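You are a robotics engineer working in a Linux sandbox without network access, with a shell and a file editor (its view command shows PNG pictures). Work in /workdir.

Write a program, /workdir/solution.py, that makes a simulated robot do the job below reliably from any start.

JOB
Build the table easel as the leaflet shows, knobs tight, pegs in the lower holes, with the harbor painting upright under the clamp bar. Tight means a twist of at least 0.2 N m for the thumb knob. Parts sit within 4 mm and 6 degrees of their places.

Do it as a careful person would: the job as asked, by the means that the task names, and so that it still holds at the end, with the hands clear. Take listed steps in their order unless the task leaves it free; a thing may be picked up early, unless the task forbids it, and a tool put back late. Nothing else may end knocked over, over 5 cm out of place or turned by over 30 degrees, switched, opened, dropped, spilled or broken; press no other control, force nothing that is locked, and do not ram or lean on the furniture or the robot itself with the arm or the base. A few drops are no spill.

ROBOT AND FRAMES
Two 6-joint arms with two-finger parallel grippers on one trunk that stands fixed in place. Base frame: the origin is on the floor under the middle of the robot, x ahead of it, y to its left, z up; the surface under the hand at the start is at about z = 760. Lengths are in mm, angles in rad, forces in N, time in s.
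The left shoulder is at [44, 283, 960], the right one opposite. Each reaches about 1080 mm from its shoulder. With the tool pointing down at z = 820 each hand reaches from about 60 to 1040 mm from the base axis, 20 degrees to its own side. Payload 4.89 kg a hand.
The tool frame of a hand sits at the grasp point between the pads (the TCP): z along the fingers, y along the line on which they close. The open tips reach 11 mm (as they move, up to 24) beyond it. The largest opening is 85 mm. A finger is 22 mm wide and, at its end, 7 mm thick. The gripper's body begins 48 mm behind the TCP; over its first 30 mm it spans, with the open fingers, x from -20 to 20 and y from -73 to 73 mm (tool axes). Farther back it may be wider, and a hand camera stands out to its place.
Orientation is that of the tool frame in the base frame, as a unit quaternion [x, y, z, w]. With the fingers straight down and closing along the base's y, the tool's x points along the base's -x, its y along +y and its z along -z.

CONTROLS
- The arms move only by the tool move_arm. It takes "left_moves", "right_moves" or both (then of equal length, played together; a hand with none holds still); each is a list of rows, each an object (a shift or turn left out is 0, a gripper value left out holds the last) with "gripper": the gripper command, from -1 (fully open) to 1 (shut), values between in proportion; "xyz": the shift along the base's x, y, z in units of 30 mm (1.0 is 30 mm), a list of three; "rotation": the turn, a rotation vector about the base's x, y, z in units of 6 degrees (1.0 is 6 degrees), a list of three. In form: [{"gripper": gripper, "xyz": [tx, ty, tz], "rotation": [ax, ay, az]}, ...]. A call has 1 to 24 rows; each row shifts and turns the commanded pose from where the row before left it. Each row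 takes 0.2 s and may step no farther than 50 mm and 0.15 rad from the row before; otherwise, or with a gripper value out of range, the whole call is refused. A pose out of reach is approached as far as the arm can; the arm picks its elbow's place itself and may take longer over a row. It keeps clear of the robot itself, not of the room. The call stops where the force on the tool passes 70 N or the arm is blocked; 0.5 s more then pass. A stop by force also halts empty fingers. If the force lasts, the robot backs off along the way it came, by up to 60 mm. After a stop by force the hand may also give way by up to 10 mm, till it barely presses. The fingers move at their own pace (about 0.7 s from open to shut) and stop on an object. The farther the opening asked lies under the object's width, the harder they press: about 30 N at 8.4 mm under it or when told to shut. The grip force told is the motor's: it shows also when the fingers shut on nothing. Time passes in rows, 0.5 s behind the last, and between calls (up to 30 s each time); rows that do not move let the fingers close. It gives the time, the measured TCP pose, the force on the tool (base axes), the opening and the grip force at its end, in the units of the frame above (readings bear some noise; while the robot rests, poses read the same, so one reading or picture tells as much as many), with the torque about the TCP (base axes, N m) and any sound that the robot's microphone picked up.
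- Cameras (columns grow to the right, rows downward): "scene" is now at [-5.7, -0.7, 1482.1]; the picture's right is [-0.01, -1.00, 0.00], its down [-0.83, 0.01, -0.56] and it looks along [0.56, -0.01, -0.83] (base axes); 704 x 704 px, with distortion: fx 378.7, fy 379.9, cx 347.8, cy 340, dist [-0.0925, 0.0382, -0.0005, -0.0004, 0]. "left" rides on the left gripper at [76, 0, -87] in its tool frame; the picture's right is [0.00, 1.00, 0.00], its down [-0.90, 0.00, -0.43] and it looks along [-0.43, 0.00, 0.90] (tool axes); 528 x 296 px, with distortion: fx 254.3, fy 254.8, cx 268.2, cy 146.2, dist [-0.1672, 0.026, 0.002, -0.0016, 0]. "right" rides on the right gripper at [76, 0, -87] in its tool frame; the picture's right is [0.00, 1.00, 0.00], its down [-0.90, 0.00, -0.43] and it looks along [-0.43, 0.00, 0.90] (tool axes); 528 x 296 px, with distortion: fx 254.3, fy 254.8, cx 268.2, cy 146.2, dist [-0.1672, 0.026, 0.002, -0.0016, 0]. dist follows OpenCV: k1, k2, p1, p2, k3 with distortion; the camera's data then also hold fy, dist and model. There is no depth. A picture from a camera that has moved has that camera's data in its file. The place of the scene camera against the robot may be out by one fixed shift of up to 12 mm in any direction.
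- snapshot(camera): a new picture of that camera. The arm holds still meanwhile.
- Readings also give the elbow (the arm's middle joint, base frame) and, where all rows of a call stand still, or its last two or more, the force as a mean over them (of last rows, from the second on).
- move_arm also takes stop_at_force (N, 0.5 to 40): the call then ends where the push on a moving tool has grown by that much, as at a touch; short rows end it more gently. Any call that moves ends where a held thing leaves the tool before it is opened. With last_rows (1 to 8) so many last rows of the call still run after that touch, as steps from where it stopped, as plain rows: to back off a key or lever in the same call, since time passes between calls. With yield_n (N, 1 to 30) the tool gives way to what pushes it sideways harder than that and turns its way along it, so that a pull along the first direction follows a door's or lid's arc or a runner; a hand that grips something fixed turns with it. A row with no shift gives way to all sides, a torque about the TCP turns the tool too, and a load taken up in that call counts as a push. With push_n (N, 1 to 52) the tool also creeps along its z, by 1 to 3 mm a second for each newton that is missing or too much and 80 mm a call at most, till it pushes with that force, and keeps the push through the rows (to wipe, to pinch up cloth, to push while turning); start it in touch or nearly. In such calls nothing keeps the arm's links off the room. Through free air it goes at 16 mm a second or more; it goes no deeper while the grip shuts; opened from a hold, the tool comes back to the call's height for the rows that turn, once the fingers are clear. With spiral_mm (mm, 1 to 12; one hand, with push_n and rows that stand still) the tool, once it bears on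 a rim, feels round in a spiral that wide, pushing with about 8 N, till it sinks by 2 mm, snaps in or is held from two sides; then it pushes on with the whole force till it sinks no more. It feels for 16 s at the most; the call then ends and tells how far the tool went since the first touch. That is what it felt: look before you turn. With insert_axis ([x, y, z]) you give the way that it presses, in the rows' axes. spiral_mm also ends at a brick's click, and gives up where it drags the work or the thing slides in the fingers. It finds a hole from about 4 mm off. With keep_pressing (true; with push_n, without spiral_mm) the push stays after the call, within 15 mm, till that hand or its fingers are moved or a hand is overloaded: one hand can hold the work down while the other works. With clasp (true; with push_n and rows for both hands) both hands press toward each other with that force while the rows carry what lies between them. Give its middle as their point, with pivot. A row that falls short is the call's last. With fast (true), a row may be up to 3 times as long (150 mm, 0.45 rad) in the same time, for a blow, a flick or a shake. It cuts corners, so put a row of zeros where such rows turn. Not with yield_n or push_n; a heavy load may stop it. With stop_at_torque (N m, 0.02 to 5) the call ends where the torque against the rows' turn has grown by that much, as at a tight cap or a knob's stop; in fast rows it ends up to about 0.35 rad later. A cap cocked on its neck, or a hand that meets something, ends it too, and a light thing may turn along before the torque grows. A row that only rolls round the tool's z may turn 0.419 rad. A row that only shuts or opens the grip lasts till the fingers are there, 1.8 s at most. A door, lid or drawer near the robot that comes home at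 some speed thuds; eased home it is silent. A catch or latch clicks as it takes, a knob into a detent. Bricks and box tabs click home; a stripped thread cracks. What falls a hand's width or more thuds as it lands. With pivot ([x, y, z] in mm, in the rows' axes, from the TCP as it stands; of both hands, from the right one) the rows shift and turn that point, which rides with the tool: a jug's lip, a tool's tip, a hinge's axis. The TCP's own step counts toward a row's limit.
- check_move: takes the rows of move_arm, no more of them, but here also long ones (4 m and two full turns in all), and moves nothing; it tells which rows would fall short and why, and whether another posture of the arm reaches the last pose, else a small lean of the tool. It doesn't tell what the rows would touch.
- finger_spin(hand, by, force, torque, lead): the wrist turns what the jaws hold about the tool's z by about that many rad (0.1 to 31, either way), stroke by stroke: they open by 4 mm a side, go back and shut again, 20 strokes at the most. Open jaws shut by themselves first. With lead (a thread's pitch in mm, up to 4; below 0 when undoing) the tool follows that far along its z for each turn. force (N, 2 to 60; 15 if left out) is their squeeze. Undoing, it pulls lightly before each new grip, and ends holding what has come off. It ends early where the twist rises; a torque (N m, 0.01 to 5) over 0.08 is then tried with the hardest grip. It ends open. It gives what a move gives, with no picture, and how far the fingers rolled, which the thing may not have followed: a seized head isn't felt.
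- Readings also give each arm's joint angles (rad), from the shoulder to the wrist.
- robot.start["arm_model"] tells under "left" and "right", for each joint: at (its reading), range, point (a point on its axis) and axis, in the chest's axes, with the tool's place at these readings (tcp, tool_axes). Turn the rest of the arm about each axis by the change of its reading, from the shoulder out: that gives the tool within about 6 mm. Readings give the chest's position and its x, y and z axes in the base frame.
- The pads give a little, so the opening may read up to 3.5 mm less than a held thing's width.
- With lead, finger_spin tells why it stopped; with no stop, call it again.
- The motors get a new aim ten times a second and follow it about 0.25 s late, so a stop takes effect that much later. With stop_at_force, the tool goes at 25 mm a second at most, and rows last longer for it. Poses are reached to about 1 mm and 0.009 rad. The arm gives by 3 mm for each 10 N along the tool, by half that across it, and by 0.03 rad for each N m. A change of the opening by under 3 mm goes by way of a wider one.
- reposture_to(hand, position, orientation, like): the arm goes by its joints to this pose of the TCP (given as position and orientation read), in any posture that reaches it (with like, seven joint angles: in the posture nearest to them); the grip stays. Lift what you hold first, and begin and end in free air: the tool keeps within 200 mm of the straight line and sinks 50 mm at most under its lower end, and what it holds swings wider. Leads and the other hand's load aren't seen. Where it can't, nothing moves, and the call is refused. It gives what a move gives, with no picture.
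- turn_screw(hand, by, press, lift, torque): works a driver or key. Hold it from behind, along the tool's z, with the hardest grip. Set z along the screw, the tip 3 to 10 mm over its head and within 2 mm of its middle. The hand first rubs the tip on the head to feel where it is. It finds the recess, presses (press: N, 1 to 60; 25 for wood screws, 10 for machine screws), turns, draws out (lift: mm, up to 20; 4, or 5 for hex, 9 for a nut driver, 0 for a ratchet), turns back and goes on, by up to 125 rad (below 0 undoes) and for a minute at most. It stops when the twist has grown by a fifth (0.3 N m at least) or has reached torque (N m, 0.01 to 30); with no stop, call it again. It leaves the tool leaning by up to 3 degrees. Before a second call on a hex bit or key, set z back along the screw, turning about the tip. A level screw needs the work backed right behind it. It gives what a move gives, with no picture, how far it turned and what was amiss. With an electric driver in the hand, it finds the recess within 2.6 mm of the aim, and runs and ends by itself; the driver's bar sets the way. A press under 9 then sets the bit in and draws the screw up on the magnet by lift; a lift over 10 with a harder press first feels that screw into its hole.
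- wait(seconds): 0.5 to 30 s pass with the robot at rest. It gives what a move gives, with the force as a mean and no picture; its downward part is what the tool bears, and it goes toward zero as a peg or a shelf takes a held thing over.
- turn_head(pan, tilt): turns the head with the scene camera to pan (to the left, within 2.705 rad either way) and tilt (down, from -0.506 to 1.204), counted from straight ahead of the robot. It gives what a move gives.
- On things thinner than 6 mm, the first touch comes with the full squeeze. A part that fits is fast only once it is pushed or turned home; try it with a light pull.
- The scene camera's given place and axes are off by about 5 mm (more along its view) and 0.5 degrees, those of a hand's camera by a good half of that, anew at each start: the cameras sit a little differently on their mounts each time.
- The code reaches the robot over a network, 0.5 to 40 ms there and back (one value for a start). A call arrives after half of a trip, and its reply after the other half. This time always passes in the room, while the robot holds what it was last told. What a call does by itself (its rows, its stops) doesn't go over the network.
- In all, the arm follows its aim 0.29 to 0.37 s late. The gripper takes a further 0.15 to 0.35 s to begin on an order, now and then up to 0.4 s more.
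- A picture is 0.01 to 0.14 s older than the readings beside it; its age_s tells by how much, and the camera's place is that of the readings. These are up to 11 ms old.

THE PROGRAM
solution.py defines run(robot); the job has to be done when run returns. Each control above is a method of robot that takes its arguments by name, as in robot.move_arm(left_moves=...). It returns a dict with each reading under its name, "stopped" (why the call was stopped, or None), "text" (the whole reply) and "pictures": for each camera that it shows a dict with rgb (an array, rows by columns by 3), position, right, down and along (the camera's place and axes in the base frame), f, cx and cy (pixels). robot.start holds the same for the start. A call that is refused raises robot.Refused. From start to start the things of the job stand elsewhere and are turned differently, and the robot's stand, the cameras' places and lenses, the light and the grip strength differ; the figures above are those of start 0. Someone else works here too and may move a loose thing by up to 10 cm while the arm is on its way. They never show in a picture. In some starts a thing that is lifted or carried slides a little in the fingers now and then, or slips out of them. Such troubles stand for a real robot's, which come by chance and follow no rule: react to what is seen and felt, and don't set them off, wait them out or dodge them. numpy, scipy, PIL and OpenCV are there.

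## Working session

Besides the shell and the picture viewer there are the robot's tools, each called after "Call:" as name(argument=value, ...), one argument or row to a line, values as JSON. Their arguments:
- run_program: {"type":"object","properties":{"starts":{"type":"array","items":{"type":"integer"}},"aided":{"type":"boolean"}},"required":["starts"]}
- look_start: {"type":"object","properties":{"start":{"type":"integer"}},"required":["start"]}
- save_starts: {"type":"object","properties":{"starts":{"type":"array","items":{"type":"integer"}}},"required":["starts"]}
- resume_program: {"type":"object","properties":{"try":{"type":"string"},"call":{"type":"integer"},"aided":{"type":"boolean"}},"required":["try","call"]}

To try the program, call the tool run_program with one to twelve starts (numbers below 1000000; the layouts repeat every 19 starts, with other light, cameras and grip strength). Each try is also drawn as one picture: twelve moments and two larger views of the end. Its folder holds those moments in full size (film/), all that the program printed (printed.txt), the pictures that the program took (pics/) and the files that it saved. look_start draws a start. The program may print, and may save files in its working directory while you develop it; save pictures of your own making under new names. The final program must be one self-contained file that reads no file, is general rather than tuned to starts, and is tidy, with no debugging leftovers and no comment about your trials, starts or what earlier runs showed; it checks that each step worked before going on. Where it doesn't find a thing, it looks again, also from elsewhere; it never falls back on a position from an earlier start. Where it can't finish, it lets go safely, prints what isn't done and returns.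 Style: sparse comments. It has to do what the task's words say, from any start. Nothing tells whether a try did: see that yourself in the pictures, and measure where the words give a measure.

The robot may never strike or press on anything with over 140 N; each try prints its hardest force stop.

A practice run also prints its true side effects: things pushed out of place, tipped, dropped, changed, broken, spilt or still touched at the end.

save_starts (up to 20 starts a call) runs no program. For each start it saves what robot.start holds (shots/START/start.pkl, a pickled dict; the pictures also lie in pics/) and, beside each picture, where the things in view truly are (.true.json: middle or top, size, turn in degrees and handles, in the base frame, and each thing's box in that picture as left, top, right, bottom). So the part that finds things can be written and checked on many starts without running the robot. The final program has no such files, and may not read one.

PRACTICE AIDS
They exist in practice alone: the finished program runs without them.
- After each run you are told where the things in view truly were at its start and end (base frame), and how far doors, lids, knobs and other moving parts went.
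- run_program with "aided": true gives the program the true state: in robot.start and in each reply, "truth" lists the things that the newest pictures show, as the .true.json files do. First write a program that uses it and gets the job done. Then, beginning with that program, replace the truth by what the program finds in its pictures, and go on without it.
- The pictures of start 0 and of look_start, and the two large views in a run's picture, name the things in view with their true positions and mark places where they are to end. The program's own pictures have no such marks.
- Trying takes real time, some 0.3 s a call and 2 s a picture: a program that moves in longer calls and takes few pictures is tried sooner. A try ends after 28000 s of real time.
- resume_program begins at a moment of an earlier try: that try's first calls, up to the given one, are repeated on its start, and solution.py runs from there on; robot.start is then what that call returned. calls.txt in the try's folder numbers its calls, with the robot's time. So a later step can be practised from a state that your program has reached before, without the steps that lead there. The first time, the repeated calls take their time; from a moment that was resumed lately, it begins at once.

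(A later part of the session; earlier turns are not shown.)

Call:
run_program(
  starts=[21,23,24,28,29,30,36,26],
)

```text
start 21: the program ran to its end; ended at 2102 s after 970 calls; force stops 0; side effects: none; picture: runs/017_start21/film.png
truly, at the start (base frame, mm): easel base middle [755.0, 50.0, 779.0], turned -90.0 degrees; socket rail middle [816.0, 350.0, 796.0], turned -90.0 degrees; easel post middle [594.0, 272.0, 767.0], turned -87.0 degrees; stop peg middle [671.0, -314.0, 775.0], turned -90.0 degrees; easel post middle [690.0, 350.0, 783.0], turned -90.0 degrees; stop peg middle [671.0, -364.0, 775.0], turned -90.0 degrees; easel ledge middle [750.0, 350.0, 787.0], turned -90.0 degrees; harbor painting middle [786.0, -200.0, 782.0], turned -90.0 degrees; clamp bar middle [692.0, -200.0, 780.0], turned -90.0 degrees; top rail middle [596.0, -289.0, 776.0], turned 97.0 degrees; thumb knob middle [838.0, -308.0, 778.0], turned 41.0 degrees; thumb knob middle [743.0, -383.0, 778.0], turned 135.0 degrees; easel post board middle [728.0, 350.0, 768.0], turned -90.0 degrees; easel knob board middle [728.0, -250.0, 770.0], turned -90.0 degrees
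truly, at the end (base frame, mm): easel base middle [753.0, 49.0, 779.0], turned -90.0 degrees; socket rail middle [754.0, 48.0, 808.0], turned -90.0 degrees; easel post middle [778.0, 93.0, 912.0], turned -1.0 degrees; stop peg middle [761.0, 93.0, 860.0], turned -83.0 degrees; easel post middle [777.0, 3.0, 912.0], turned -1.0 degrees; stop peg middle [761.0, 3.0, 860.0], turned -88.0 degrees; easel ledge middle [763.0, 48.0, 878.0], turned -90.0 degrees; harbor painting middle [772.0, 48.0, 933.0], turned -90.0 degrees; clamp bar middle [788.0, 47.0, 986.0], turned -90.0 degrees; top rail middle [802.0, 47.0, 1026.0], turned 90.0 degrees; thumb knob middle [754.0, 154.0, 802.0], turned 96.0 degrees; thumb knob middle [753.0, -56.0, 802.0], turned 175.0 degrees; easel post board middle [728.0, 350.0, 768.0], turned -90.0 degrees; easel knob board middle [728.0, -250.0, 770.0], turned -90.0 degrees
truly, parts that move: watercolour set lid turns from 0 (shut) to 184 (open) degrees: -0 at the start, -0 to -0 on the way, -0 at the end
07 1986s] plan top rail right 1.44 1.67 14.00 [-18.8   0.   26.7] r=[163.1   0.   76.1]
[912 2004s] last look top rail sup 0.83 weak 0.70 len 454 d=[-0.   0.1 -0.1] r=[0.  0.  0.1]
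[916 2008s] last look top rail sup 0.83 weak 0.72 len 530 d=[-0.3  0.  -0.1] r=[ 0.  -0.1  0.1]
[919 2013s] descent None [1.   0.08]
[924 2018s] shut 28.30 28 [ 0.2 -1.3  0.5]
[927 2022s] == checkpoint lifted top rail
[934 2038s] grip top rail sup 0.72 weak 0.66 len 521 d=[-0.7  0.  -0. ] r=[0. 0. 0.]
[934 2038s] still post sup 0.67 weak 0.63 len 89 d=[-0.4 -0.1 -0.5] r=[-0.  0. -0.]
[934 2038s] still post sup 0.68 weak 0.65 len 90 d=[-0.  -0.1 -0.3] r=[-0.  0.  0.]
[934 2038s] align 0.61 [ 0.76  0.08 42.29] 0.33
[941 2044s] grip top rail sup 0.72 weak 0.70 len 513 d=[-0.4  0.3 -0.4] r=[ 0.  -0.1 -0.1]
[941 2044s] still post sup 0.68 weak 0.67 len 77 d=[-0.1  0.  -0.1] r=[-0. -0. -0.]
[941 2044s] still post sup 0.66 weak 0.65 len 77 d=[ 0.1 -0.  -0.1] r=[-0.  0. -0.]
[941 2044s] align 0.60 [-0.15  0.69  8.77] 0.53
[942 2046s] == checkpoint aligned top rail
[947 2053s] enter None [ 0.31 -0.06 -5.14] [-0.5  0.5 -1.6] [-0.04 -0.03  0.02]
[949 2057s] home stopped [ 0.62 -0.95  0.17] [ 0.3  0.2 -0.1] [-0.01  0.01  0.03]
[957 2064s] seat top rail sup 0.76 weak 0.70 len 741 d=[ 0.9 -0.2  0. ] r=[-0.4  0.   0. ]
[957 2064s] result [ 0.88 -0.16  0.02] 0.36
[958 2065s] == checkpoint end
[968 2094s] track base sup 0.63 weak 0.54 len 1398 d=[-0.5  0.6 -0.4] r=[0.  0.  0.1]
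[968 2094s] review socket rail sup 0.39 weak 0.36 len 410 d=[-0.2 -0.4 -0.1] r=[-0.2  0.1 -0. ]
[968 2094s] review knob sup 0.71 weak 0.69 len 162 d=[-0.4 -0.3 -0.2] r=[0. 0. 0.]
[968 2094s] review knob sup 0.81 weak 0.80 len 180 d=[-1.3  1.1 -0. ] r=[0. 0. 0.]
[968 2094s] review post sup 0.70 weak 0.70 len 107 d=[0.1 1.5 0. ] r=[-0.1  0.2  0.1]
[968 2094s] review post sup 0.58 weak 0.56 len 86 d=[-0.2  0.4  0. ] r=[-0. -0.  0.]
[968 2094s] review peg sup 0.58 weak 0.52 len 67 d=[1.3 0.5 0.2] r=[-0.  0.  0.]
[968 2094s] review peg sup 0.56 weak 0.51 len 66 d=[ 0.7  0.5 -0. ] r=[0. 0. 0.]
[968 2094s] review ledge sup 0.53 weak 0.48 len 628 d=[-0.1 -1.1  0.4] r=[-0.2 -0.2  0. ]
[968 2094s] review painting sup 0.48 weak 0.31 len 897 d=[-1.2 -0.5 -1.5] r=[-0.1 -0.   0.5]
[968 2094s] review clamp bar sup 0.77 weak 0.72 len 561 d=[-0.8  3.4 -0. ] r=[-0.4  0.   0.1]
[968 2094s] review top rail sup 0.81 weak 0.81 len 120 d=[-0.  -0.   1.2] r=[0. 0. 0.]
[969 2097s] == checkpoint trouble
The easel is built.
[970 2101s] cpu 339.34

start 23: the program ran to its end; ended at 1742 s after 778 calls; force stops 0; side effects: none; picture: runs/017_start23/film.png
truly, at the start (base frame, mm): easel base middle [733.0, 52.0, 779.0], turned -92.0 degrees; socket rail middle [816.0, 350.0, 796.0], turned -90.0 degrees; easel post middle [602.0, 420.0, 773.0], turned -99.0 degrees; stop peg middle [671.0, -314.0, 775.0], turned -90.0 degrees; easel post middle [690.0, 350.0, 783.0], turned -90.0 degrees; stop peg middle [671.0, -364.0, 775.0], turned -90.0 degrees; easel ledge middle [750.0, 350.0, 787.0], turned -90.0 degrees; harbor painting middle [786.0, -200.0, 782.0], turned -90.0 degrees; clamp bar middle [692.0, -200.0, 780.0], turned -90.0 degrees; top rail middle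 [642.0, -178.0, 783.0], turned 85.0 degrees; thumb knob middle [593.0, -353.0, 770.0], turned 141.0 degrees; thumb knob middle [767.0, -479.0, 770.0], turned 144.0 degrees; easel knob board middle [728.0, -250.0, 770.0], turned -90.0 degrees; easel post board middle [728.0, 350.0, 768.0], turned -90.0 degrees; easel leaflet middle [972.0, 50.0, 895.0], turned -90.0 degrees; empty half pan middle [945.0, -435.0, 767.0], turned -108.0 degrees
truly, at the end (base frame, mm): easel base middle [731.0, 53.0, 779.0], turned -92.0 degrees; socket rail middle [732.0, 52.0, 808.0], turned -92.0 degrees; easel post middle [757.0, 96.0, 912.0], turned -2.0 degrees; stop peg middle [738.0, 7.0, 860.0], turned -98.0 degrees; easel post middle [754.0, 6.0, 912.0], turned -2.0 degrees; stop peg middle [741.0, 97.0, 860.0], turned -86.0 degrees; easel ledge middle [741.0, 51.0, 879.0], turned -92.0 degrees; harbor painting middle [749.0, 52.0, 933.0], turned -92.0 degrees; clamp bar middle [767.0, 51.0, 986.0], turned -92.0 degrees; top rail middle [781.0, 50.0, 1026.0], turned 88.0 degrees; thumb knob middle [735.0, 158.0, 802.0], turned 175.0 degrees; thumb knob middle [728.0, -52.0, 802.0], turned -178.0 degrees; easel post board middle [728.0, 350.0, 768.0], turned -90.0 degrees; easel knob board middle [728.0, -250.0, 770.0], turned -90.0 degrees
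truly, parts that move: watercolour set lid turns from 0 (shut) to 184 (open) degrees: -0 at the start, -0 to -0 on the way, -0 at the end
an top rail right 1.33 2.83 14.00 [-16.    0.   33.8] r=[  0. 145.   0.]
[726 1654s] last look top rail sup 0.87 weak 0.77 len 466 d=[0.3 0.6 0. ] r=[ 0.2 -0.1 -0. ]
[730 1659s] last look top rail sup 0.86 weak 0.77 len 461 d=[ 0.3 -0.2 -0. ] r=[ 0.2  0.  -0. ]
[735 1666s] descent None [1.17 0.15]
[737 1669s] shut 28.20 28 [-0.6  0.2  1.6]
[740 1672s] == checkpoint lifted top rail
[747 1686s] grip top rail sup 0.79 weak 0.56 len 726 d=[0.6 0.2 0.5] r=[-0.2 -0.2  0.1]
[747 1686s] still post sup 0.71 weak 0.68 len 241 d=[0.8 0.3 0.2] r=[-0. -0.  0.]
[747 1686s] still post sup 0.68 weak 0.64 len 90 d=[ 1.5  0.4 -0. ] r=[ 0. -0. -0.]
[747 1686s] align 0.66 [-0.05 -0.85 42.61] 0.44
[751 1689s] grip top rail sup 0.78 weak 0.66 len 694 d=[ 0.5  0.1 -0.2] r=[-0.2  0.  -0.1]
[751 1689s] still post sup 0.79 weak 0.72 len 223 d=[ 0.2 -0.  -0.1] r=[-0. -0. -0.]
[751 1689s] still post sup 0.71 weak 0.70 len 77 d=[ 0.5  0.2 -0. ] r=[-0. -0. -0.]
[751 1689s] align 0.23 [-0.11  0.45  8.82] 0.11
[752 1691s] == checkpoint aligned top rail
[757 1698s] enter None [ 0.91 -0.56 -7.26] [ 0.2  0.4 -0.7] [0.   0.02 0.02]
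[758 1702s] home stopped [ 0.26 -0.91  0.71] [ 1.1 -0.1  0.4] [ 0.   -0.01 -0.01]
[766 1708s] seat top rail sup 0.80 weak 0.72 len 793 d=[ 0.1 -0.5  0.7] r=[-0.5  0.   0.2]
[766 1708s] result [ 0.09 -0.53  0.7 ] 0.52
[767 1710s] == checkpoint end
[776 1734s] track base sup 0.59 weak 0.51 len 1544 d=[ 0.7  0.8 -0.2] r=[-0.   0.  -0.1]
[776 1734s] review socket rail sup 0.39 weak 0.36 len 458 d=[ 1.5 -0.6  0.1] r=[-0.2  0.1 -0. ]
[776 1734s] review knob sup 0.78 weak 0.76 len 167 d=[ 3.2  0.7 -0.7] r=[ 0.  0. -0.]
[776 1734s] review knob sup 0.84 weak 0.83 len 179 d=[ 1.2 -0.1 -0.8] r=[ 0. -0. -0.]
[776 1734s] review post sup 0.64 weak 0.63 len 113 d=[-2.1 -1.5  0. ] r=[ 0.   0.3 -0. ]
[776 1734s] review post sup 0.59 weak 0.58 len 104 d=[-1.5 -2.1 -0. ] r=[0.  0.2 0. ]
[776 1734s] review peg sup 0.54 weak 0.43 len 70 d=[-0.8 -0.3  0.5] r=[-0.  0. -0.]
[776 1734s] review peg sup 0.43 weak 0.38 len 68 d=[-1.  -1.   0.2] r=[-0.  0. -0.]
[776 1734s] review ledge sup 0.60 weak 0.57 len 628 d=[ 0.1 -1.9 -1. ] r=[ 0.2  0.1 -0.1]
[776 1734s] review painting sup 0.51 weak 0.45 len 908 d=[0.8 0.3 0.5] r=[-0.2 -0.1  0. ]
[776 1734s] review clamp bar sup 0.88 weak 0.71 len 560 d=[-0.8 -0.4  0.5] r=[-0.3  0.2  0.1]
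[776 1734s] review top rail sup 0.87 weak 0.86 len 120 d=[-1.3 -0.1  0.6] r=[0. 0. 0.]
[777 1737s] == checkpoint trouble
The easel is built.
[778 1742s] cpu 259.20

start 24: the program ran to its end; ended at 1976 s after 863 calls; force stops 0; side effects: none; picture: runs/017_start24/film.png
truly, at the start (base frame, mm): easel base middle [714.0, 42.0, 779.0], turned -91.0 degrees; socket rail middle [804.0, 339.0, 796.0], turned -94.0 degrees; easel post middle [625.0, 352.0, 783.0], turned -94.0 degrees; stop peg middle [663.0, -316.0, 775.0], turned -92.0 degrees; easel post middle [678.0, 348.0, 783.0], turned -94.0 degrees; stop peg middle [662.0, -366.0, 775.0], turned -92.0 degrees; easel ledge middle [738.0, 344.0, 787.0], turned -94.0 degrees; harbor painting middle [782.0, -205.0, 782.0], turned -92.0 degrees; clamp bar middle [688.0, -202.0, 780.0], turned -92.0 degrees; top rail middle [629.0, -200.0, 787.0], turned -92.0 degrees; thumb knob middle [667.0, -478.0, 770.0], turned 54.0 degrees; thumb knob middle [750.0, -481.0, 770.0], turned 55.0 degrees; easel post board middle [716.0, 345.0, 768.0], turned -94.0 degrees; easel knob board middle [722.0, -253.0, 770.0], turned -92.0 degrees; easel leaflet middle [972.0, 50.0, 895.0], turned -90.0 degrees
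truly, at the end (base frame, mm): easel base middle [712.0, 44.0, 779.0], turned -91.0 degrees; socket rail middle [713.0, 44.0, 808.0], turned -91.0 degrees; easel post middle [737.0, 88.0, 912.0], turned -1.0 degrees; stop peg middle [720.0, 88.0, 860.0], turned -85.0 degrees; easel post middle [735.0, -2.0, 912.0], turned -1.0 degrees; stop peg middle [717.0, -2.0, 860.0], turned -89.0 degrees; easel ledge middle [722.0, 44.0, 878.0], turned -91.0 degrees; harbor painting middle [731.0, 43.0, 933.0], turned -91.0 degrees; clamp bar middle [747.0, 43.0, 986.0], turned -91.0 degrees; top rail middle [761.0, 42.0, 1026.0], turned -91.0 degrees; thumb knob middle [714.0, 149.0, 802.0], turned 97.0 degrees; thumb knob middle [709.0, -61.0, 802.0], turned 108.0 degrees; easel post board middle [716.0, 345.0, 768.0], turned -94.0 degrees; easel knob board middle [722.0, -253.0, 770.0], turned -92.0 degrees
truly, parts that move: watercolour set lid turns from 0 (shut) to 184 (open) degrees: -0 at the start, -0 to -0 on the way, -0 at the end
 1872s] plan top rail right 1.30 1.17 14.00 [-12.5   0.   28.8] r=[  0. 145.   0.]
[811 1884s] last look top rail sup 0.82 weak 0.59 len 467 d=[ 0.3 -0.1 -0.1] r=[-0.1 -0.  -0.1]
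[815 1888s] last look top rail sup 0.76 weak 0.54 len 470 d=[-0.   0.1 -0.1] r=[-0.1 -0.1  0.1]
[820 1895s] descent None [1.39 0.47]
[822 1899s] shut 27.80 28 [-0.6  0.3  1. ]
[825 1902s] == checkpoint lifted top rail
[832 1917s] grip top rail sup 0.77 weak 0.66 len 722 d=[-0.6 -0.4 -0.3] r=[-0.  -0.  -0.4]
[832 1917s] still post sup 0.65 weak 0.59 len 236 d=[-0.5  0.5 -0.4] r=[-0.  0.  0.]
[832 1917s] still post sup 0.76 weak 0.72 len 95 d=[-0.8 -0.2 -0.1] r=[-0.  0.  0.]
[832 1917s] align 0.55 [ 0.11  0.51 42.49] 0.81
[836 1920s] grip top rail sup 0.78 weak 0.74 len 710 d=[ 0.3  0.1 -0.1] r=[ 0.1  0.  -0.2]
[836 1920s] still post sup 0.78 weak 0.74 len 219 d=[-0.1 -0.2 -0.1] r=[ 0. -0. -0.]
[836 1920s] still post sup 0.72 weak 0.70 len 77 d=[-0.3 -0.1  0. ] r=[-0.  0.  0.]
[836 1920s] align 0.52 [0.56 0.13 8.95] 0.24
[837 1922s] == checkpoint aligned top rail
[842 1930s] enter None [ 0.35 -0.63 -7.58] [ 0.5  0.4 -0.8] [-0.02 -0.02 -0.03]
[843 1934s] home stopped [ 1.17 -1.57 -0.4 ] [1.3 0.7 1.2] [ 0.05  0.   -0.03]
[851 1941s] seat top rail sup 0.75 weak 0.65 len 794 d=[0.5 0.2 0. ] r=[-0.5 -0.1 -0.4]
[851 1941s] result [0.51 0.21 0.02] 0.70
[852 1942s] == checkpoint end
[861 1968s] track base sup 0.60 weak 0.54 len 1392 d=[ 0.   1.1 -0.3] r=[ 0.   0.  -0.3]
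[861 1968s] review socket rail sup 0.40 weak 0.36 len 409 d=[ 0.9  1.2 -0.6] r=[-0.3 -0.  -0.1]
[861 1968s] review knob sup 0.70 weak 0.64 len 135 d=[ 1.7  0.6 -0.4] r=[-0.  0.  0.]
[861 1968s] review knob sup 0.89 weak 0.89 len 184 d=[1.7 1.4 0.3] r=[0. 0. 0.]
[861 1968s] review post sup 0.71 weak 0.71 len 107 d=[-0.8  1.3  0. ] r=[-0.1  0.1  0.1]
[861 1968s] review post sup 0.59 weak 0.57 len 81 d=[-1.   0.1  0. ] r=[-0. -0.  0.]
[861 1968s] review peg sup 0.66 weak 0.61 len 64 d=[ 0.7 -0.1 -0.2] r=[0. 0. 0.]
[861 1968s] review peg sup 0.63 weak 0.58 len 56 d=[-0.4 -0.5 -0.3] r=[0. 0. 0.]
[861 1968s] review ledge sup 0.54 weak 0.44 len 634 d=[0.2 0.  1.1] r=[-0.2  0.  -0. ]
[861 1968s] review painting sup 0.54 weak 0.48 len 970 d=[ 0.4 -0.5 -0.7] r=[-0.2 -0.1  0.2]
[861 1968s] review clamp bar sup 0.86 weak 0.75 len 645 d=[-0.9  1.6  0.2] r=[ 0.  -0.2  0.1]
[861 1968s] review top rail sup 0.80 weak 0.79 len 118 d=[-0.7 -0.1  0.6] r=[0.  0.1 0. ]
[862 1971s] == checkpoint trouble
The easel is built.
[863 1976s] cpu 274.96

start 28: the program ran to its end; ended at 1913 s after 846 calls; force stops 0; side effects: none; picture: runs/017_start28/film.png
truly, at the start (base frame, mm): easel base middle [739.0, 61.0, 779.0], turned -96.0 degrees; socket rail middle [808.0, 407.0, 796.0], turned -86.0 degrees; easel post middle [630.0, 379.0, 783.0], turned -86.0 degrees; stop peg middle [671.0, -314.0, 775.0], turned -90.0 degrees; easel post middle [684.0, 383.0, 783.0], turned -86.0 degrees; stop peg middle [671.0, -364.0, 775.0], turned -90.0 degrees; easel ledge middle [744.0, 387.0, 787.0], turned -86.0 degrees; harbor painting middle [786.0, -200.0, 782.0], turned -90.0 degrees; clamp bar middle [692.0, -200.0, 780.0], turned -90.0 degrees; top rail middle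 [687.0, -423.0, 771.0], turned -176.0 degrees; thumb knob middle [738.0, -371.0, 778.0], turned -153.0 degrees; thumb knob middle [586.0, -215.0, 770.0], turned -46.0 degrees; easel knob board middle [728.0, -250.0, 770.0], turned -90.0 degrees; easel post board middle [722.0, 386.0, 768.0], turned -86.0 degrees; empty half pan middle [945.0, -435.0, 767.0], turned -108.0 degrees
truly, at the end (base frame, mm): easel base middle [739.0, 62.0, 779.0], turned -96.0 degrees; socket rail middle [740.0, 62.0, 808.0], turned -96.0 degrees; easel post middle [759.0, 14.0, 912.0], turned -8.0 degrees; stop peg middle [743.0, 16.0, 860.0], turned -98.0 degrees; easel post middle [768.0, 103.0, 912.0], turned -8.0 degrees; stop peg middle [752.0, 105.0, 860.0], turned -90.0 degrees; easel ledge middle [748.0, 61.0, 879.0], turned -96.0 degrees; harbor painting middle [756.0, 60.0, 933.0], turned -96.0 degrees; clamp bar middle [774.0, 57.0, 985.0], turned -96.0 degrees; top rail middle [788.0, 54.0, 1026.0], turned -96.0 degrees; thumb knob middle [729.0, -43.0, 802.0], turned -150.0 degrees; thumb knob middle [750.0, 166.0, 802.0], turned -125.0 degrees; easel post board middle [722.0, 386.0, 768.0], turned -86.0 degrees; easel knob board middle [728.0, -250.0, 770.0], turned -90.0 degrees
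truly, parts that move: watercolour set lid turns from 0 (shut) to 184 (open) degrees: -0 at the start, -0 to -0 on the way, -0 at the end
 right 1.70 1.67 14.00 [-32.5   0.   28.8] r=[  0. 145.   0.]
[792 1822s] last look top rail sup 0.81 weak 0.73 len 405 d=[ 0.2  0.1 -0.1] r=[-0.1  0.   0.1]
[796 1826s] last look top rail sup 0.76 weak 0.62 len 374 d=[ 0.3 -0.  -0. ] r=[ 0.1 -0.2 -0. ]
[799 1831s] descent None [0.9  0.17]
[804 1837s] shut 28.00 28 [ 0.  -0.3  0.4]
[807 1840s] == checkpoint lifted top rail
[814 1857s] grip top rail sup 0.87 weak 0.84 len 577 d=[-0.   0.4 -0.2] r=[-0.1 -0.   0.6]
[814 1857s] still post sup 0.71 weak 0.67 len 297 d=[ 0.5  0.1 -0.3] r=[-0. -0.  0.]
[814 1857s] still post sup 0.79 weak 0.66 len 113 d=[ 0.   0.  -0.1] r=[ 0. -0. -0.]
[814 1857s] align 0.46 [ 0.1  -1.22 41.54] 0.57
[819 1861s] grip top rail sup 0.78 weak 0.50 len 630 d=[ 0.5 -0.2 -0. ] r=[-0.1 -0.2 -0. ]
[819 1861s] still post sup 0.79 weak 0.75 len 264 d=[ 0.2  0.2 -0.3] r=[0. 0. 0.]
[819 1861s] still post sup 0.81 weak 0.74 len 113 d=[ 0.1  0.  -0.2] r=[-0. -0.  0.]
[819 1861s] align 0.52 [ 0.82 -0.17  9.36] 0.33
[820 1863s] == checkpoint aligned top rail
[825 1870s] enter None [ 0.61 -0.12 -9.24] [-0.2 -0.1 -0.8] [ 0.   -0.01  0.  ]
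[826 1874s] home stopped [ 0.69 -1.42  0.74] [0.6 0.3 2.6] [-0.01 -0.02  0.02]
[834 1880s] seat top rail sup 0.81 weak 0.60 len 758 d=[ 0.8 -0.1  0.3] r=[-0.2 -0.2 -0.2]
[834 1880s] result [ 0.8  -0.11  0.3 ] 0.35
[835 1881s] == checkpoint end
[844 1905s] track base sup 0.62 weak 0.55 len 1507 d=[ 0.2  0.8 -0.6] r=[-0.1 -0.  -0. ]
[844 1905s] review socket rail sup 0.44 weak 0.42 len 425 d=[ 0.4 -0.7  0.6] r=[-0.1  0.1  0. ]
[844 1905s] review knob sup 0.86 weak 0.84 len 141 d=[ 0.8 -0.3  1.4] r=[ 0.  0. -0.]
[844 1905s] review knob sup 0.83 weak 0.81 len 175 d=[ 0.  -0.5 -0.3] r=[-0.  0.  0.]
[844 1905s] review post sup 0.76 weak 0.75 len 105 d=[-0.1 -1.6  0. ] r=[-0.   0.3  0. ]
[844 1905s] review post sup 0.62 weak 0.59 len 101 d=[-0.1 -1.2  0. ] r=[-0.   0.3 -0. ]
[844 1905s] review peg sup 0.51 weak 0.49 len 71 d=[-0.7 -0.5  0.4] r=[-0. -0. -0.]
[844 1905s] review peg sup 0.55 weak 0.49 len 70 d=[ 0.8 -0.6 -0.5] r=[ 0. -0.  0.]
[844 1905s] review ledge sup 0.59 weak 0.51 len 622 d=[ 1.1 -2.  -0.5] r=[0.2 0.1 0.1]
[844 1905s] review painting sup 0.45 weak 0.42 len 914 d=[0.6 0.6 1.6] r=[-0.3 -0.3  0.2]
[844 1905s] review clamp bar sup 0.90 weak 0.88 len 608 d=[-0.  -0.4  0.7] r=[-0.2  0.   0. ]
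[844 1905s] review top rail sup 0.89 weak 0.84 len 184 d=[ 0.8 -0.2  1.1] r=[0.  0.1 0. ]
[845 1908s] == checkpoint trouble
The easel is built.
[846 1913s] cpu 292.69

start 29: the program ran to its end; ended at 2056 s after 891 calls; force stops 0; side effects: none; picture: runs/017_start29/film.png
truly, at the start (base frame, mm): easel base middle [649.0, 102.0, 779.0], turned -89.0 degrees; socket rail middle [716.0, 406.0, 796.0], turned -91.0 degrees; easel post middle [501.0, 469.0, 773.0], turned -85.0 degrees; stop peg middle [571.0, -264.0, 775.0], turned -90.0 degrees; easel post middle [590.0, 407.0, 783.0], turned -91.0 degrees; stop peg middle [571.0, -314.0, 775.0], turned -90.0 degrees; easel ledge middle [650.0, 406.0, 787.0], turned -91.0 degrees; harbor painting middle [686.0, -150.0, 782.0], turned -90.0 degrees; clamp bar middle [592.0, -150.0, 780.0], turned -90.0 degrees; top rail middle [686.0, -390.0, 776.0], turned 66.0 degrees; thumb knob middle [547.0, -395.0, 770.0], turned 126.0 degrees; thumb knob middle [512.0, -120.0, 778.0], turned 11.0 degrees; easel knob board middle [628.0, -200.0, 770.0], turned -90.0 degrees; easel post board middle [628.0, 407.0, 768.0], turned -91.0 degrees; empty half pan middle [845.0, -385.0, 767.0], turned -108.0 degrees; easel leaflet middle [872.0, 100.0, 895.0], turned -90.0 degrees
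truly, at the end (base frame, mm): easel base middle [650.0, 102.0, 779.0], turned -89.0 degrees; socket rail middle [650.0, 101.0, 808.0], turned -89.0 degrees; easel post middle [675.0, 57.0, 912.0], turned 2.0 degrees; stop peg middle [658.0, 57.0, 860.0], turned -97.0 degrees; easel post middle [673.0, 147.0, 912.0], turned 2.0 degrees; stop peg middle [656.0, 147.0, 860.0], turned -89.0 degrees; easel ledge middle [659.0, 102.0, 878.0], turned -89.0 degrees; harbor painting middle [668.0, 102.0, 933.0], turned -89.0 degrees; clamp bar middle [685.0, 103.0, 986.0], turned -89.0 degrees; top rail middle [699.0, 103.0, 1026.0], turned 91.0 degrees; thumb knob middle [651.0, -3.0, 802.0], turned 161.0 degrees; thumb knob middle [648.0, 207.0, 802.0], turned -13.0 degrees; easel post board middle [628.0, 407.0, 768.0], turned -91.0 degrees; easel knob board middle [628.0, -200.0, 770.0], turned -90.0 degrees
truly, parts that move: watercolour set lid turns from 0 (shut) to 184 (open) degrees: -0 at the start, -0 to -0 on the way, -0 at the end
op rail right 1.35 0.67 14.00 [-6.6  0.  29.2] r=[  0. 160.   0.]
[835 1952s] last look top rail sup 0.81 weak 0.79 len 534 d=[-0.1  0.2 -0.1] r=[0.1 0.2 0. ]
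[839 1956s] last look top rail sup 0.77 weak 0.77 len 623 d=[ 0.1  0.1 -0. ] r=[-0.1 -0.3 -0. ]
[844 1963s] descent None [0.93 0.29]
[849 1969s] shut 28.00 28 [-0.8  0.9 -0.8]
[852 1973s] == checkpoint lifted top rail
[859 1989s] grip top rail sup 0.73 weak 0.66 len 843 d=[-0.2  0.3 -0.4] r=[0.  0.  0.3]
[859 1989s] still post sup 0.60 weak 0.40 len 123 d=[-0.9  0.2 -0.7] r=[-0.  0.  0.]
[859 1989s] still post sup 0.76 weak 0.74 len 92 d=[ 0.3 -0.2 -0.5] r=[-0. -0.  0.]
[859 1989s] align 0.28 [-0.09  1.42 42.34] 0.32
[864 1993s] grip top rail sup 0.73 weak 0.71 len 834 d=[ 0.  -0.1  0.1] r=[-0.  -0.  -0.1]
[864 1993s] still post sup 0.71 weak 0.71 len 127 d=[-0.1 -0.1 -0.1] r=[-0. -0. -0.]
[864 1993s] still post sup 0.75 weak 0.71 len 79 d=[ 0.  -0.  -0.1] r=[-0.  0.  0.]
[864 1993s] align 0.25 [-0.36 -0.48  8.94] 0.32
[865 1995s] == checkpoint aligned top rail
[868 2001s] enter None [-0.46  0.16 -7.45] [-0.6 -0.2 -0.7] [-0.03 -0.02 -0.02]
[869 2005s] home stopped [-0.43 -1.52  0.31] [ 1.1 -0.9  1.5] [ 0.06  0.03 -0.02]
[877 2011s] seat top rail sup 0.76 weak 0.68 len 819 d=[-0.9 -0.3  0.2] r=[-0.6  0.2  0.1]
[877 2011s] result [-0.88 -0.32  0.18] 0.66
[878 2012s] == checkpoint end
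[889 2047s] track base sup 0.54 weak 0.48 len 1546 d=[ 0.8 -0.2 -0.4] r=[-0.  -0.  -0.1]
[889 2047s] review socket rail sup 0.39 weak 0.35 len 423 d=[ 0.8 -0.  -0.8] r=[-0.1 -0.2 -0.1]
[889 2047s] review knob sup 0.79 weak 0.76 len 137 d=[ 0.1  0.1 -0. ] r=[ 0.  0. -0.]
[889 2047s] review knob sup 0.83 weak 0.81 len 154 d=[ 0.3 -0.5 -0.9] r=[ 0. -0. -0.]
[889 2047s] review post sup 0.64 weak 0.64 len 104 d=[-0.8  1.4  0. ] r=[-0.   0.1  0. ]
[889 2047s] review post sup 0.60 weak 0.59 len 90 d=[-1.1  0.9  0. ] r=[-0.  -0.   0.1]
[889 2047s] review peg sup 0.49 weak 0.42 len 84 d=[-0.7 -0.2 -0.3] r=[0. 0. 0.]
[889 2047s] review peg sup 0.46 weak 0.38 len 82 d=[-0.9  0.4 -0. ] r=[-0.  0. -0.]
[889 2047s] review ledge sup 0.59 weak 0.58 len 636 d=[ 0.3 -1.1 -0.9] r=[-0.2 -0.1  0.2]
[889 2047s] review painting sup 0.54 weak 0.52 len 624 d=[-0.6 -0.  -0.8] r=[-0.2 -0.2 -0. ]
[889 2047s] review clamp bar sup 0.75 weak 0.74 len 548 d=[-0.3  2.   0.2] r=[-0.6  0.3 -0. ]
[889 2047s] review top rail sup 0.93 weak 0.92 len 84 d=[-0.7  0.1  1. ] r=[0. 0. 0.]
[890 2050s] == checkpoint trouble
The easel is built.
[891 2055s] cpu 338.89

start 30: the program ran to its end; ended at 1880 s after 841 calls; force stops 0; side effects: none; picture: runs/017_start30/film.png
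truly, at the start (base frame, mm): easel base middle [705.0, 50.0, 779.0], turned -90.0 degrees; socket rail middle [763.0, 358.0, 796.0], turned -92.0 degrees; easel post middle [583.0, 363.0, 783.0], turned -92.0 degrees; stop peg middle [621.0, -314.0, 775.0], turned -90.0 degrees; easel post middle [637.0, 362.0, 783.0], turned -92.0 degrees; stop peg middle [621.0, -364.0, 775.0], turned -90.0 degrees; easel ledge middle [697.0, 360.0, 787.0], turned -92.0 degrees; harbor painting middle [736.0, -200.0, 782.0], turned -90.0 degrees; clamp bar middle [718.0, -452.0, 767.0], turned -164.0 degrees; top rail middle [573.0, -100.0, 782.0], turned 104.0 degrees; thumb knob middle [758.0, -308.0, 778.0], turned 47.0 degrees; thumb knob middle [643.0, -184.0, 778.0], turned -81.0 degrees; easel knob board middle [678.0, -250.0, 770.0], turned -90.0 degrees; easel post board middle [675.0, 360.0, 768.0], turned -92.0 degrees; watercolour set lid middle [934.0, -325.0, 779.0], turned to -0.0 degrees (shut 0.0, open 184.0); pocket watercolour set middle [935.0, -325.0, 768.0], turned -86.0 degrees
truly, at the end (base frame, mm): easel base middle [704.0, 50.0, 779.0], turned -91.0 degrees; socket rail middle [704.0, 49.0, 808.0], turned -91.0 degrees; easel post middle [728.0, 94.0, 912.0], turned -1.0 degrees; stop peg middle [710.0, 5.0, 860.0], turned -93.0 degrees; easel post middle [727.0, 4.0, 912.0], turned -1.0 degrees; stop peg middle [712.0, 94.0, 860.0], turned -83.0 degrees; easel ledge middle [712.0, 49.0, 879.0], turned -91.0 degrees; harbor painting middle [721.0, 50.0, 933.0], turned -91.0 degrees; clamp bar middle [738.0, 48.0, 986.0], turned -91.0 degrees; top rail middle [752.0, 48.0, 1026.0], turned 89.0 degrees; thumb knob middle [702.0, -55.0, 802.0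], turned 22.0 degrees; thumb knob middle [705.0, 155.0, 802.0], turned -63.0 degrees; easel post board middle [675.0, 360.0, 768.0], turned -92.0 degrees; easel knob board middle [678.0, -250.0, 770.0], turned -90.0 degrees
truly, parts that move: watercolour set lid turns from 0 (shut) to 184 (open) degrees: -0 at the start, -0 to -0 on the way, -0 at the end
 1765s] plan top rail left 1.05 0.67 14.00 [-6.6  0.  29.2] r=[  0. 160.   0.]
[783 1780s] last look top rail sup 0.83 weak 0.80 len 561 d=[-0.3  0.7 -0.3] r=[-0.1 -0.  -0.1]
[787 1784s] last look top rail sup 0.80 weak 0.72 len 668 d=[-0.1 -0.3 -0.2] r=[ 0.1 -0.3  0. ]
[792 1791s] descent None [0.95 0.42]
[796 1796s] shut 27.80 28 [1.1 0.9 0.1]
[799 1800s] == checkpoint lifted top rail
[806 1815s] grip top rail sup 0.74 weak 0.73 len 891 d=[ 0.1  0.2 -1.9] r=[ 0.  -0.3 -0.1]
[806 1815s] still post sup 0.73 weak 0.69 len 97 d=[-0.  -0.  -0.1] r=[-0.  0.  0.]
[806 1815s] still post sup 0.68 weak 0.47 len 104 d=[ 0.3  0.1 -0.1] r=[-0. -0. -0.]
[806 1815s] align 1.74 [-0.65 -0.08 38.54] 0.49
[813 1821s] grip top rail sup 0.71 weak 0.70 len 859 d=[-0.2  0.2 -0.3] r=[-0.1  0.1  0. ]
[813 1821s] still post sup 0.70 weak 0.69 len 83 d=[-0.   0.  -0.1] r=[-0.  0.  0.]
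[813 1821s] still post sup 0.66 weak 0.55 len 103 d=[-0.3  0.8 -0.3] r=[ 0. -0. -0.]
[813 1821s] align 0.28 [-0.48 -0.16  9.57] 0.79
[814 1824s] == checkpoint aligned top rail
[819 1831s] enter None [-0.2  -0.07 -7.77] [-0.3 -0.7 -0.6] [ 0.01  0.01 -0.01]
[820 1834s] home stopped [-0.31 -0.35  0.24] [1.  0.1 1. ] [-0.03 -0.01  0.03]
[828 1841s] seat top rail sup 0.82 weak 0.81 len 820 d=[0.2 0.8 0.5] r=[-0.8 -0.1  0.2]
[828 1841s] result [0.24 0.8  0.55] 0.83
[829 1842s] == checkpoint end
[839 1872s] track base sup 0.63 weak 0.56 len 1409 d=[-0.5  0.4 -0.4] r=[ 0.  0. -0.]
[839 1872s] review socket rail sup 0.46 weak 0.42 len 413 d=[0.3 0.5 0.1] r=[-0.1  0.  -0.2]
[839 1872s] review knob sup 0.81 weak 0.80 len 173 d=[-1.3  0.8 -0.7] r=[-0. -0. -0.]
[839 1872s] review knob sup 0.81 weak 0.76 len 174 d=[-0.9  2.2 -0.6] r=[0. 0. 0.]
[839 1872s] review post sup 0.72 weak 0.72 len 103 d=[-1.2  0.7  0. ] r=[-0.1  0.2  0. ]
[839 1872s] review post sup 0.51 weak 0.51 len 102 d=[-0.1  0.4  0. ] r=[-0.1 -0.  -0. ]
[839 1872s] review peg sup 0.49 weak 0.41 len 70 d=[-0.2  0.8 -0.2] r=[ 0. -0. -0.]
[839 1872s] review peg sup 0.53 weak 0.50 len 66 d=[-0.6  0.3  0.4] r=[-0.  0. -0.]
[839 1872s] review ledge sup 0.62 weak 0.59 len 634 d=[-0.7 -1.5 -0.9] r=[ 0.2  0.4 -0. ]
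[839 1872s] review painting sup 0.53 weak 0.51 len 888 d=[-0.4  0.1  1.2] r=[-0.3  0.1  0.1]
[839 1872s] review clamp bar sup 0.89 weak 0.72 len 575 d=[0.4 1.8 0.9] r=[-0.5  0.3 -0.1]
[839 1872s] review top rail sup 0.90 weak 0.90 len 223 d=[0.2 0.2 0.5] r=[0.  0.2 0. ]
[840 1875s] == checkpoint trouble
The easel is built.
[841 1880s] cpu 256.76

start 36: the program ran to its end; ended at 1799 s after 812 calls; force stops 0; side effects: none; picture: runs/017_start36/film.png
truly, at the start (base frame, mm): easel base middle [750.0, 66.0, 779.0], turned -90.0 degrees; socket rail middle [812.0, 377.0, 796.0], turned -87.0 degrees; easel post middle [606.0, 227.0, 772.0], turned -76.0 degrees; stop peg middle [671.0, -314.0, 775.0], turned -90.0 degrees; easel post middle [685.0, 371.0, 783.0], turned -87.0 degrees; stop peg middle [671.0, -364.0, 775.0], turned -90.0 degrees; easel ledge middle [745.0, 374.0, 787.0], turned -87.0 degrees; harbor painting middle [786.0, -200.0, 782.0], turned -90.0 degrees; clamp bar middle [775.0, -451.0, 767.0], turned 173.0 degrees; top rail middle [603.0, -175.0, 778.0], turned 104.0 degrees; thumb knob middle [595.0, -287.0, 770.0], turned -129.0 degrees; thumb knob middle [650.0, -446.0, 770.0], turned 159.0 degrees; easel knob board middle [728.0, -250.0, 770.0], turned -90.0 degrees; easel post board middle [723.0, 373.0, 768.0], turned -87.0 degrees
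truly, at the end (base frame, mm): easel base middle [751.0, 68.0, 779.0], turned -90.0 degrees; socket rail middle [751.0, 68.0, 808.0], turned -90.0 degrees; easel post middle [775.0, 113.0, 912.0], turned 1.0 degrees; stop peg middle [759.0, 23.0, 860.0], turned -92.0 degrees; easel post middle [775.0, 23.0, 912.0], turned 1.0 degrees; stop peg middle [758.0, 113.0, 860.0], turned -82.0 degrees; easel ledge middle [760.0, 68.0, 879.0], turned -90.0 degrees; harbor painting middle [769.0, 67.0, 933.0], turned -90.0 degrees; clamp bar middle [786.0, 68.0, 986.0], turned -90.0 degrees; top rail middle [800.0, 69.0, 1026.0], turned 90.0 degrees; thumb knob middle [751.0, 173.0, 802.0], turned 176.0 degrees; thumb knob middle [751.0, -37.0, 802.0], turned -157.0 degrees; easel post board middle [723.0, 373.0, 768.0], turned -87.0 degrees; easel knob board middle [728.0, -250.0, 770.0], turned -90.0 degrees
truly, parts that move: watercolour set lid turns from 0 (shut) to 184 (open) degrees: -0 at the start, -0 to -0 on the way, -0 at the end
.22
[751 1684s] plan top rail left 0.71 1.17 14.00 [-12.5   0.   28.8] r=[  0. 145.   0.]
[757 1703s] last look top rail sup 0.81 weak 0.77 len 509 d=[0.2 0.5 0.2] r=[ 0.1 -0.  -0.1]
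[761 1707s] last look top rail sup 0.77 weak 0.75 len 488 d=[ 0.4 -0.1 -0. ] r=[ 0.3 -0.2 -0.1]
[763 1711s] descent None [2.96 0.47]
[766 1714s] shut 28.30 28 [ 0.3 -0.3  0.9]
[769 1718s] == checkpoint lifted top rail
[776 1734s] grip top rail sup 0.75 weak 0.64 len 716 d=[0.2 0.4 0.7] r=[-0.1 -0.  -0.2]
[776 1734s] still post sup 0.80 weak 0.78 len 92 d=[-0.1  0.1 -0. ] r=[-0. -0. -0.]
[776 1734s] still post sup 0.67 weak 0.61 len 243 d=[0.1 0.6 0.2] r=[-0.  0. -0.]
[776 1734s] align 0.68 [ 0.15 -2.96 41.92] 0.54
[783 1741s] grip top rail sup 0.74 weak 0.65 len 709 d=[-0.7  0.  -0.2] r=[0.1 0.1 0. ]
[783 1741s] still post sup 0.77 weak 0.73 len 79 d=[-0.1  0.  -0.1] r=[-0.  0. -0.]
[783 1741s] still post sup 0.86 weak 0.80 len 223 d=[-0.2  0.2 -0.2] r=[-0. -0. -0.]
[783 1741s] align 0.51 [ 0.68 -0.16  9.11] 0.39
[784 1743s] == checkpoint aligned top rail
[789 1750s] enter None [-0.64 -1.69 -5.69] [-0.6  0.  -0.3] [0.   0.   0.01]
[791 1754s] home stopped [-1.38 -1.67  0.79] [ 0.8 -0.9  0.9] [ 0.04 -0.04  0.04]
[799 1760s] seat top rail sup 0.78 weak 0.76 len 795 d=[-0.5 -0.6  0.5] r=[-0.8  0.1  0.2]
[799 1760s] result [-0.46 -0.56  0.48] 0.85
[800 1761s] == checkpoint end
[810 1790s] track base sup 0.59 weak 0.54 len 1395 d=[0.3 0.4 0.1] r=[ 0.  -0.  -0.4]
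[810 1790s] review socket rail sup 0.38 weak 0.34 len 431 d=[1.2 0.2 0.1] r=[-0.1 -0.  -0. ]
[810 1790s] review knob sup 0.83 weak 0.81 len 174 d=[4.1 0.3 0.2] r=[0. 0. 0.]
[810 1790s] review knob sup 0.81 weak 0.80 len 175 d=[1.2 1.1 0.1] r=[ 0. -0. -0.]
[810 1790s] review post sup 0.20 weak 0.14 len 260 d=[ 0.2 -1.5  0.3] r=[ 0.1 -0.   0.1]
[810 1790s] review post sup 0.55 weak 0.54 len 86 d=[ 0.1 -2.1 -0. ] r=[ 0.  -0.1 -0. ]
[810 1790s] review peg sup 0.43 weak 0.39 len 66 d=[0.2 0.5 0.3] r=[-0. -0.  0.]
[810 1790s] review peg sup 0.52 weak 0.44 len 60 d=[-0.  -2.5  0.1] r=[-0.  0.  0.]
[810 1790s] review ledge sup 0.71 weak 0.71 len 660 d=[-0.2 -1.3 -0.3] r=[0.3 0.2 0.1]
[810 1790s] review painting sup 0.47 weak 0.41 len 925 d=[-0.   0.8  1.6] r=[-0.3  0.2 -0.1]
[810 1790s] review clamp bar sup 0.87 weak 0.61 len 589 d=[-1.2  0.3 -0.3] r=[-0.5  0.1  0. ]
[810 1790s] review top rail sup 0.94 weak 0.91 len 37 d=[-1.  -0.1  0.3] r=[ 0. -0.  0.]
[811 1794s] == checkpoint trouble
Not in place: post.
[812 1799s] cpu 271.98

start 26: the program ran to its end; ended at 2046 s after 935 calls; force stops 0; side effects: none; picture: runs/017_start26/film.png
truly, at the start (base frame, mm): easel base middle [712.0, 66.0, 779.0], turned -176.0 degrees; socket rail middle [812.0, 347.0, 796.0], turned -95.0 degrees; easel post middle [605.0, 366.0, 776.0], turned -100.0 degrees; stop peg middle [671.0, -314.0, 775.0], turned -90.0 degrees; easel post middle [686.0, 358.0, 783.0], turned -95.0 degrees; stop peg middle [671.0, -364.0, 775.0], turned -90.0 degrees; easel ledge middle [746.0, 353.0, 787.0], turned -95.0 degrees; harbor painting middle [786.0, -200.0, 782.0], turned -90.0 degrees; clamp bar middle [692.0, -200.0, 780.0], turned -90.0 degrees; top rail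 middle [633.0, -200.0, 787.0], turned -90.0 degrees; thumb knob middle [705.0, -70.0, 770.0], turned -53.0 degrees; thumb knob middle [760.0, -384.0, 778.0], turned 83.0 degrees; easel knob board middle [728.0, -250.0, 770.0], turned -90.0 degrees; easel post board middle [724.0, 355.0, 768.0], turned -95.0 degrees; watercolour set lid middle [984.0, -325.0, 779.0], turned to -0.0 degrees (shut 0.0, open 184.0)
truly, at the end (base frame, mm): easel base middle [709.0, 50.0, 779.0], turned -91.0 degrees; socket rail middle [709.0, 50.0, 808.0], turned -90.0 degrees; easel post middle [733.0, 95.0, 912.0], turned -1.0 degrees; stop peg middle [716.0, 5.0, 860.0], turned -92.0 degrees; easel post middle [732.0, 5.0, 912.0], turned 0.0 degrees; stop peg middle [716.0, 95.0, 860.0], turned -85.0 degrees; easel ledge middle [718.0, 51.0, 878.0], turned -90.0 degrees; harbor painting middle [727.0, 49.0, 933.0], turned -90.0 degrees; clamp bar middle [743.0, 49.0, 986.0], turned -90.0 degrees; top rail middle [757.0, 50.0, 1027.0], turned -90.0 degrees; thumb knob middle [710.0, 155.0, 802.0], turned 15.0 degrees; thumb knob middle [708.0, -55.0, 802.0], turned 164.0 degrees; easel post board middle [724.0, 355.0, 768.0], turned -95.0 degrees; easel knob board middle [728.0, -250.0, 770.0], turned -90.0 degrees
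truly, parts that move: watercolour set lid turns from 0 (shut) to 184 (open) degrees: -0 at the start, -0 to -0 on the way, -0 at the end
n top rail right 1.29 1.17 14.00 [-12.5   0.   28.8] r=[  0. 145.   0.]
[885 1959s] last look top rail sup 0.84 weak 0.69 len 487 d=[ 0.3 -0.  -0.2] r=[-0.2 -0.   0. ]
[889 1963s] last look top rail sup 0.80 weak 0.62 len 484 d=[ 0.2  0.1 -0.1] r=[-0.1 -0.1  0.1]
[894 1970s] descent None [1.6  0.11]
[897 1974s] shut 27.70 28 [0.  0.8 0.2]
[900 1978s] == checkpoint lifted top rail
[907 1992s] grip top rail sup 0.75 weak 0.66 len 780 d=[0.4 0.  0.6] r=[-0.   0.2  0.3]
[907 1992s] still post sup 0.71 weak 0.68 len 216 d=[-0.1  0.5 -0.2] r=[-0.  0.  0.]
[907 1992s] still post sup 0.64 weak 0.62 len 100 d=[1.  0.1 0.6] r=[-0.  0. -0.]
[907 1992s] align 0.50 [-0.25 -0.42 41.62] 0.48
[911 1995s] grip top rail sup 0.78 weak 0.69 len 713 d=[ 0.  -0.2  0.1] r=[ 0.   0.  -0.3]
[911 1995s] still post sup 0.87 weak 0.77 len 192 d=[-0.2 -0.1 -0.3] r=[ 0.  0. -0.]
[911 1995s] still post sup 0.63 weak 0.62 len 68 d=[ 0.1 -0.  -0.2] r=[-0. -0.  0.]
[911 1995s] align 0.33 [ 0.04 -0.09  8.88] 0.14
[912 1997s] == checkpoint aligned top rail
[914 2002s] enter None [-0.26 -0.55 -7.07] [ 0.4 -0.4  0.6] [-0.01 -0.02 -0.01]
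[915 2005s] home stopped [-0.07 -0.35  0.99] [-0.4 -0.1  2. ] [ 0.   -0.02 -0.04]
[923 2011s] seat top rail sup 0.78 weak 0.71 len 818 d=[ 0.4 -0.   0.9] r=[-0.1  0.  -0.2]
[923 2011s] result [ 0.41 -0.    0.87] 0.22
[924 2013s] == checkpoint end
[933 2038s] track base sup 0.61 weak 0.54 len 1375 d=[ 0.2  0.9 -0.1] r=[ 0.   0.  -0.1]
[933 2038s] review socket rail sup 0.39 weak 0.37 len 426 d=[1.  0.3 0.5] r=[-0.1 -0.  -0.1]
[933 2038s] review knob sup 0.77 weak 0.72 len 175 d=[3.  0.3 1.2] r=[0. 0. 0.]
[933 2038s] review knob sup 0.80 weak 0.77 len 175 d=[ 0.9 -0.7  0.7] r=[ 0. -0.  0.]
[933 2038s] review post sup 0.66 weak 0.65 len 105 d=[-0.9 -0.9  0. ] r=[0.  0.3 0. ]
[933 2038s] review post sup 0.23 weak 0.16 len 279 d=[ 0.3 -1.3 -0.1] r=[-0.   0.  -0.1]
[933 2038s] review peg sup 0.58 weak 0.51 len 64 d=[-0.1 -0.7  0.8] r=[-0.  0. -0.]
[933 2038s] review peg sup 0.52 weak 0.48 len 67 d=[ 0.7 -1.   1.2] r=[-0.  0.  0.]
[933 2038s] review ledge sup 0.69 weak 0.67 len 636 d=[ 0.5 -0.8  0.2] r=[-0.1  0.1  0. ]
[933 2038s] review painting sup 0.38 weak 0.20 len 939 d=[0.8 0.8 1.8] r=[-0.2  0.6  0.1]
[933 2038s] review clamp bar sup 0.82 weak 0.56 len 661 d=[-1.1 -0.1  0.3] r=[-0.   0.2  0. ]
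[933 2038s] review top rail sup 0.79 weak 0.71 len 218 d=[-0.1 -0.8 -0.3] r=[-0.   0.2  0. ]
[934 2041s] == checkpoint trouble
Not in place: post.
[935 2046s] cpu 280.95
```

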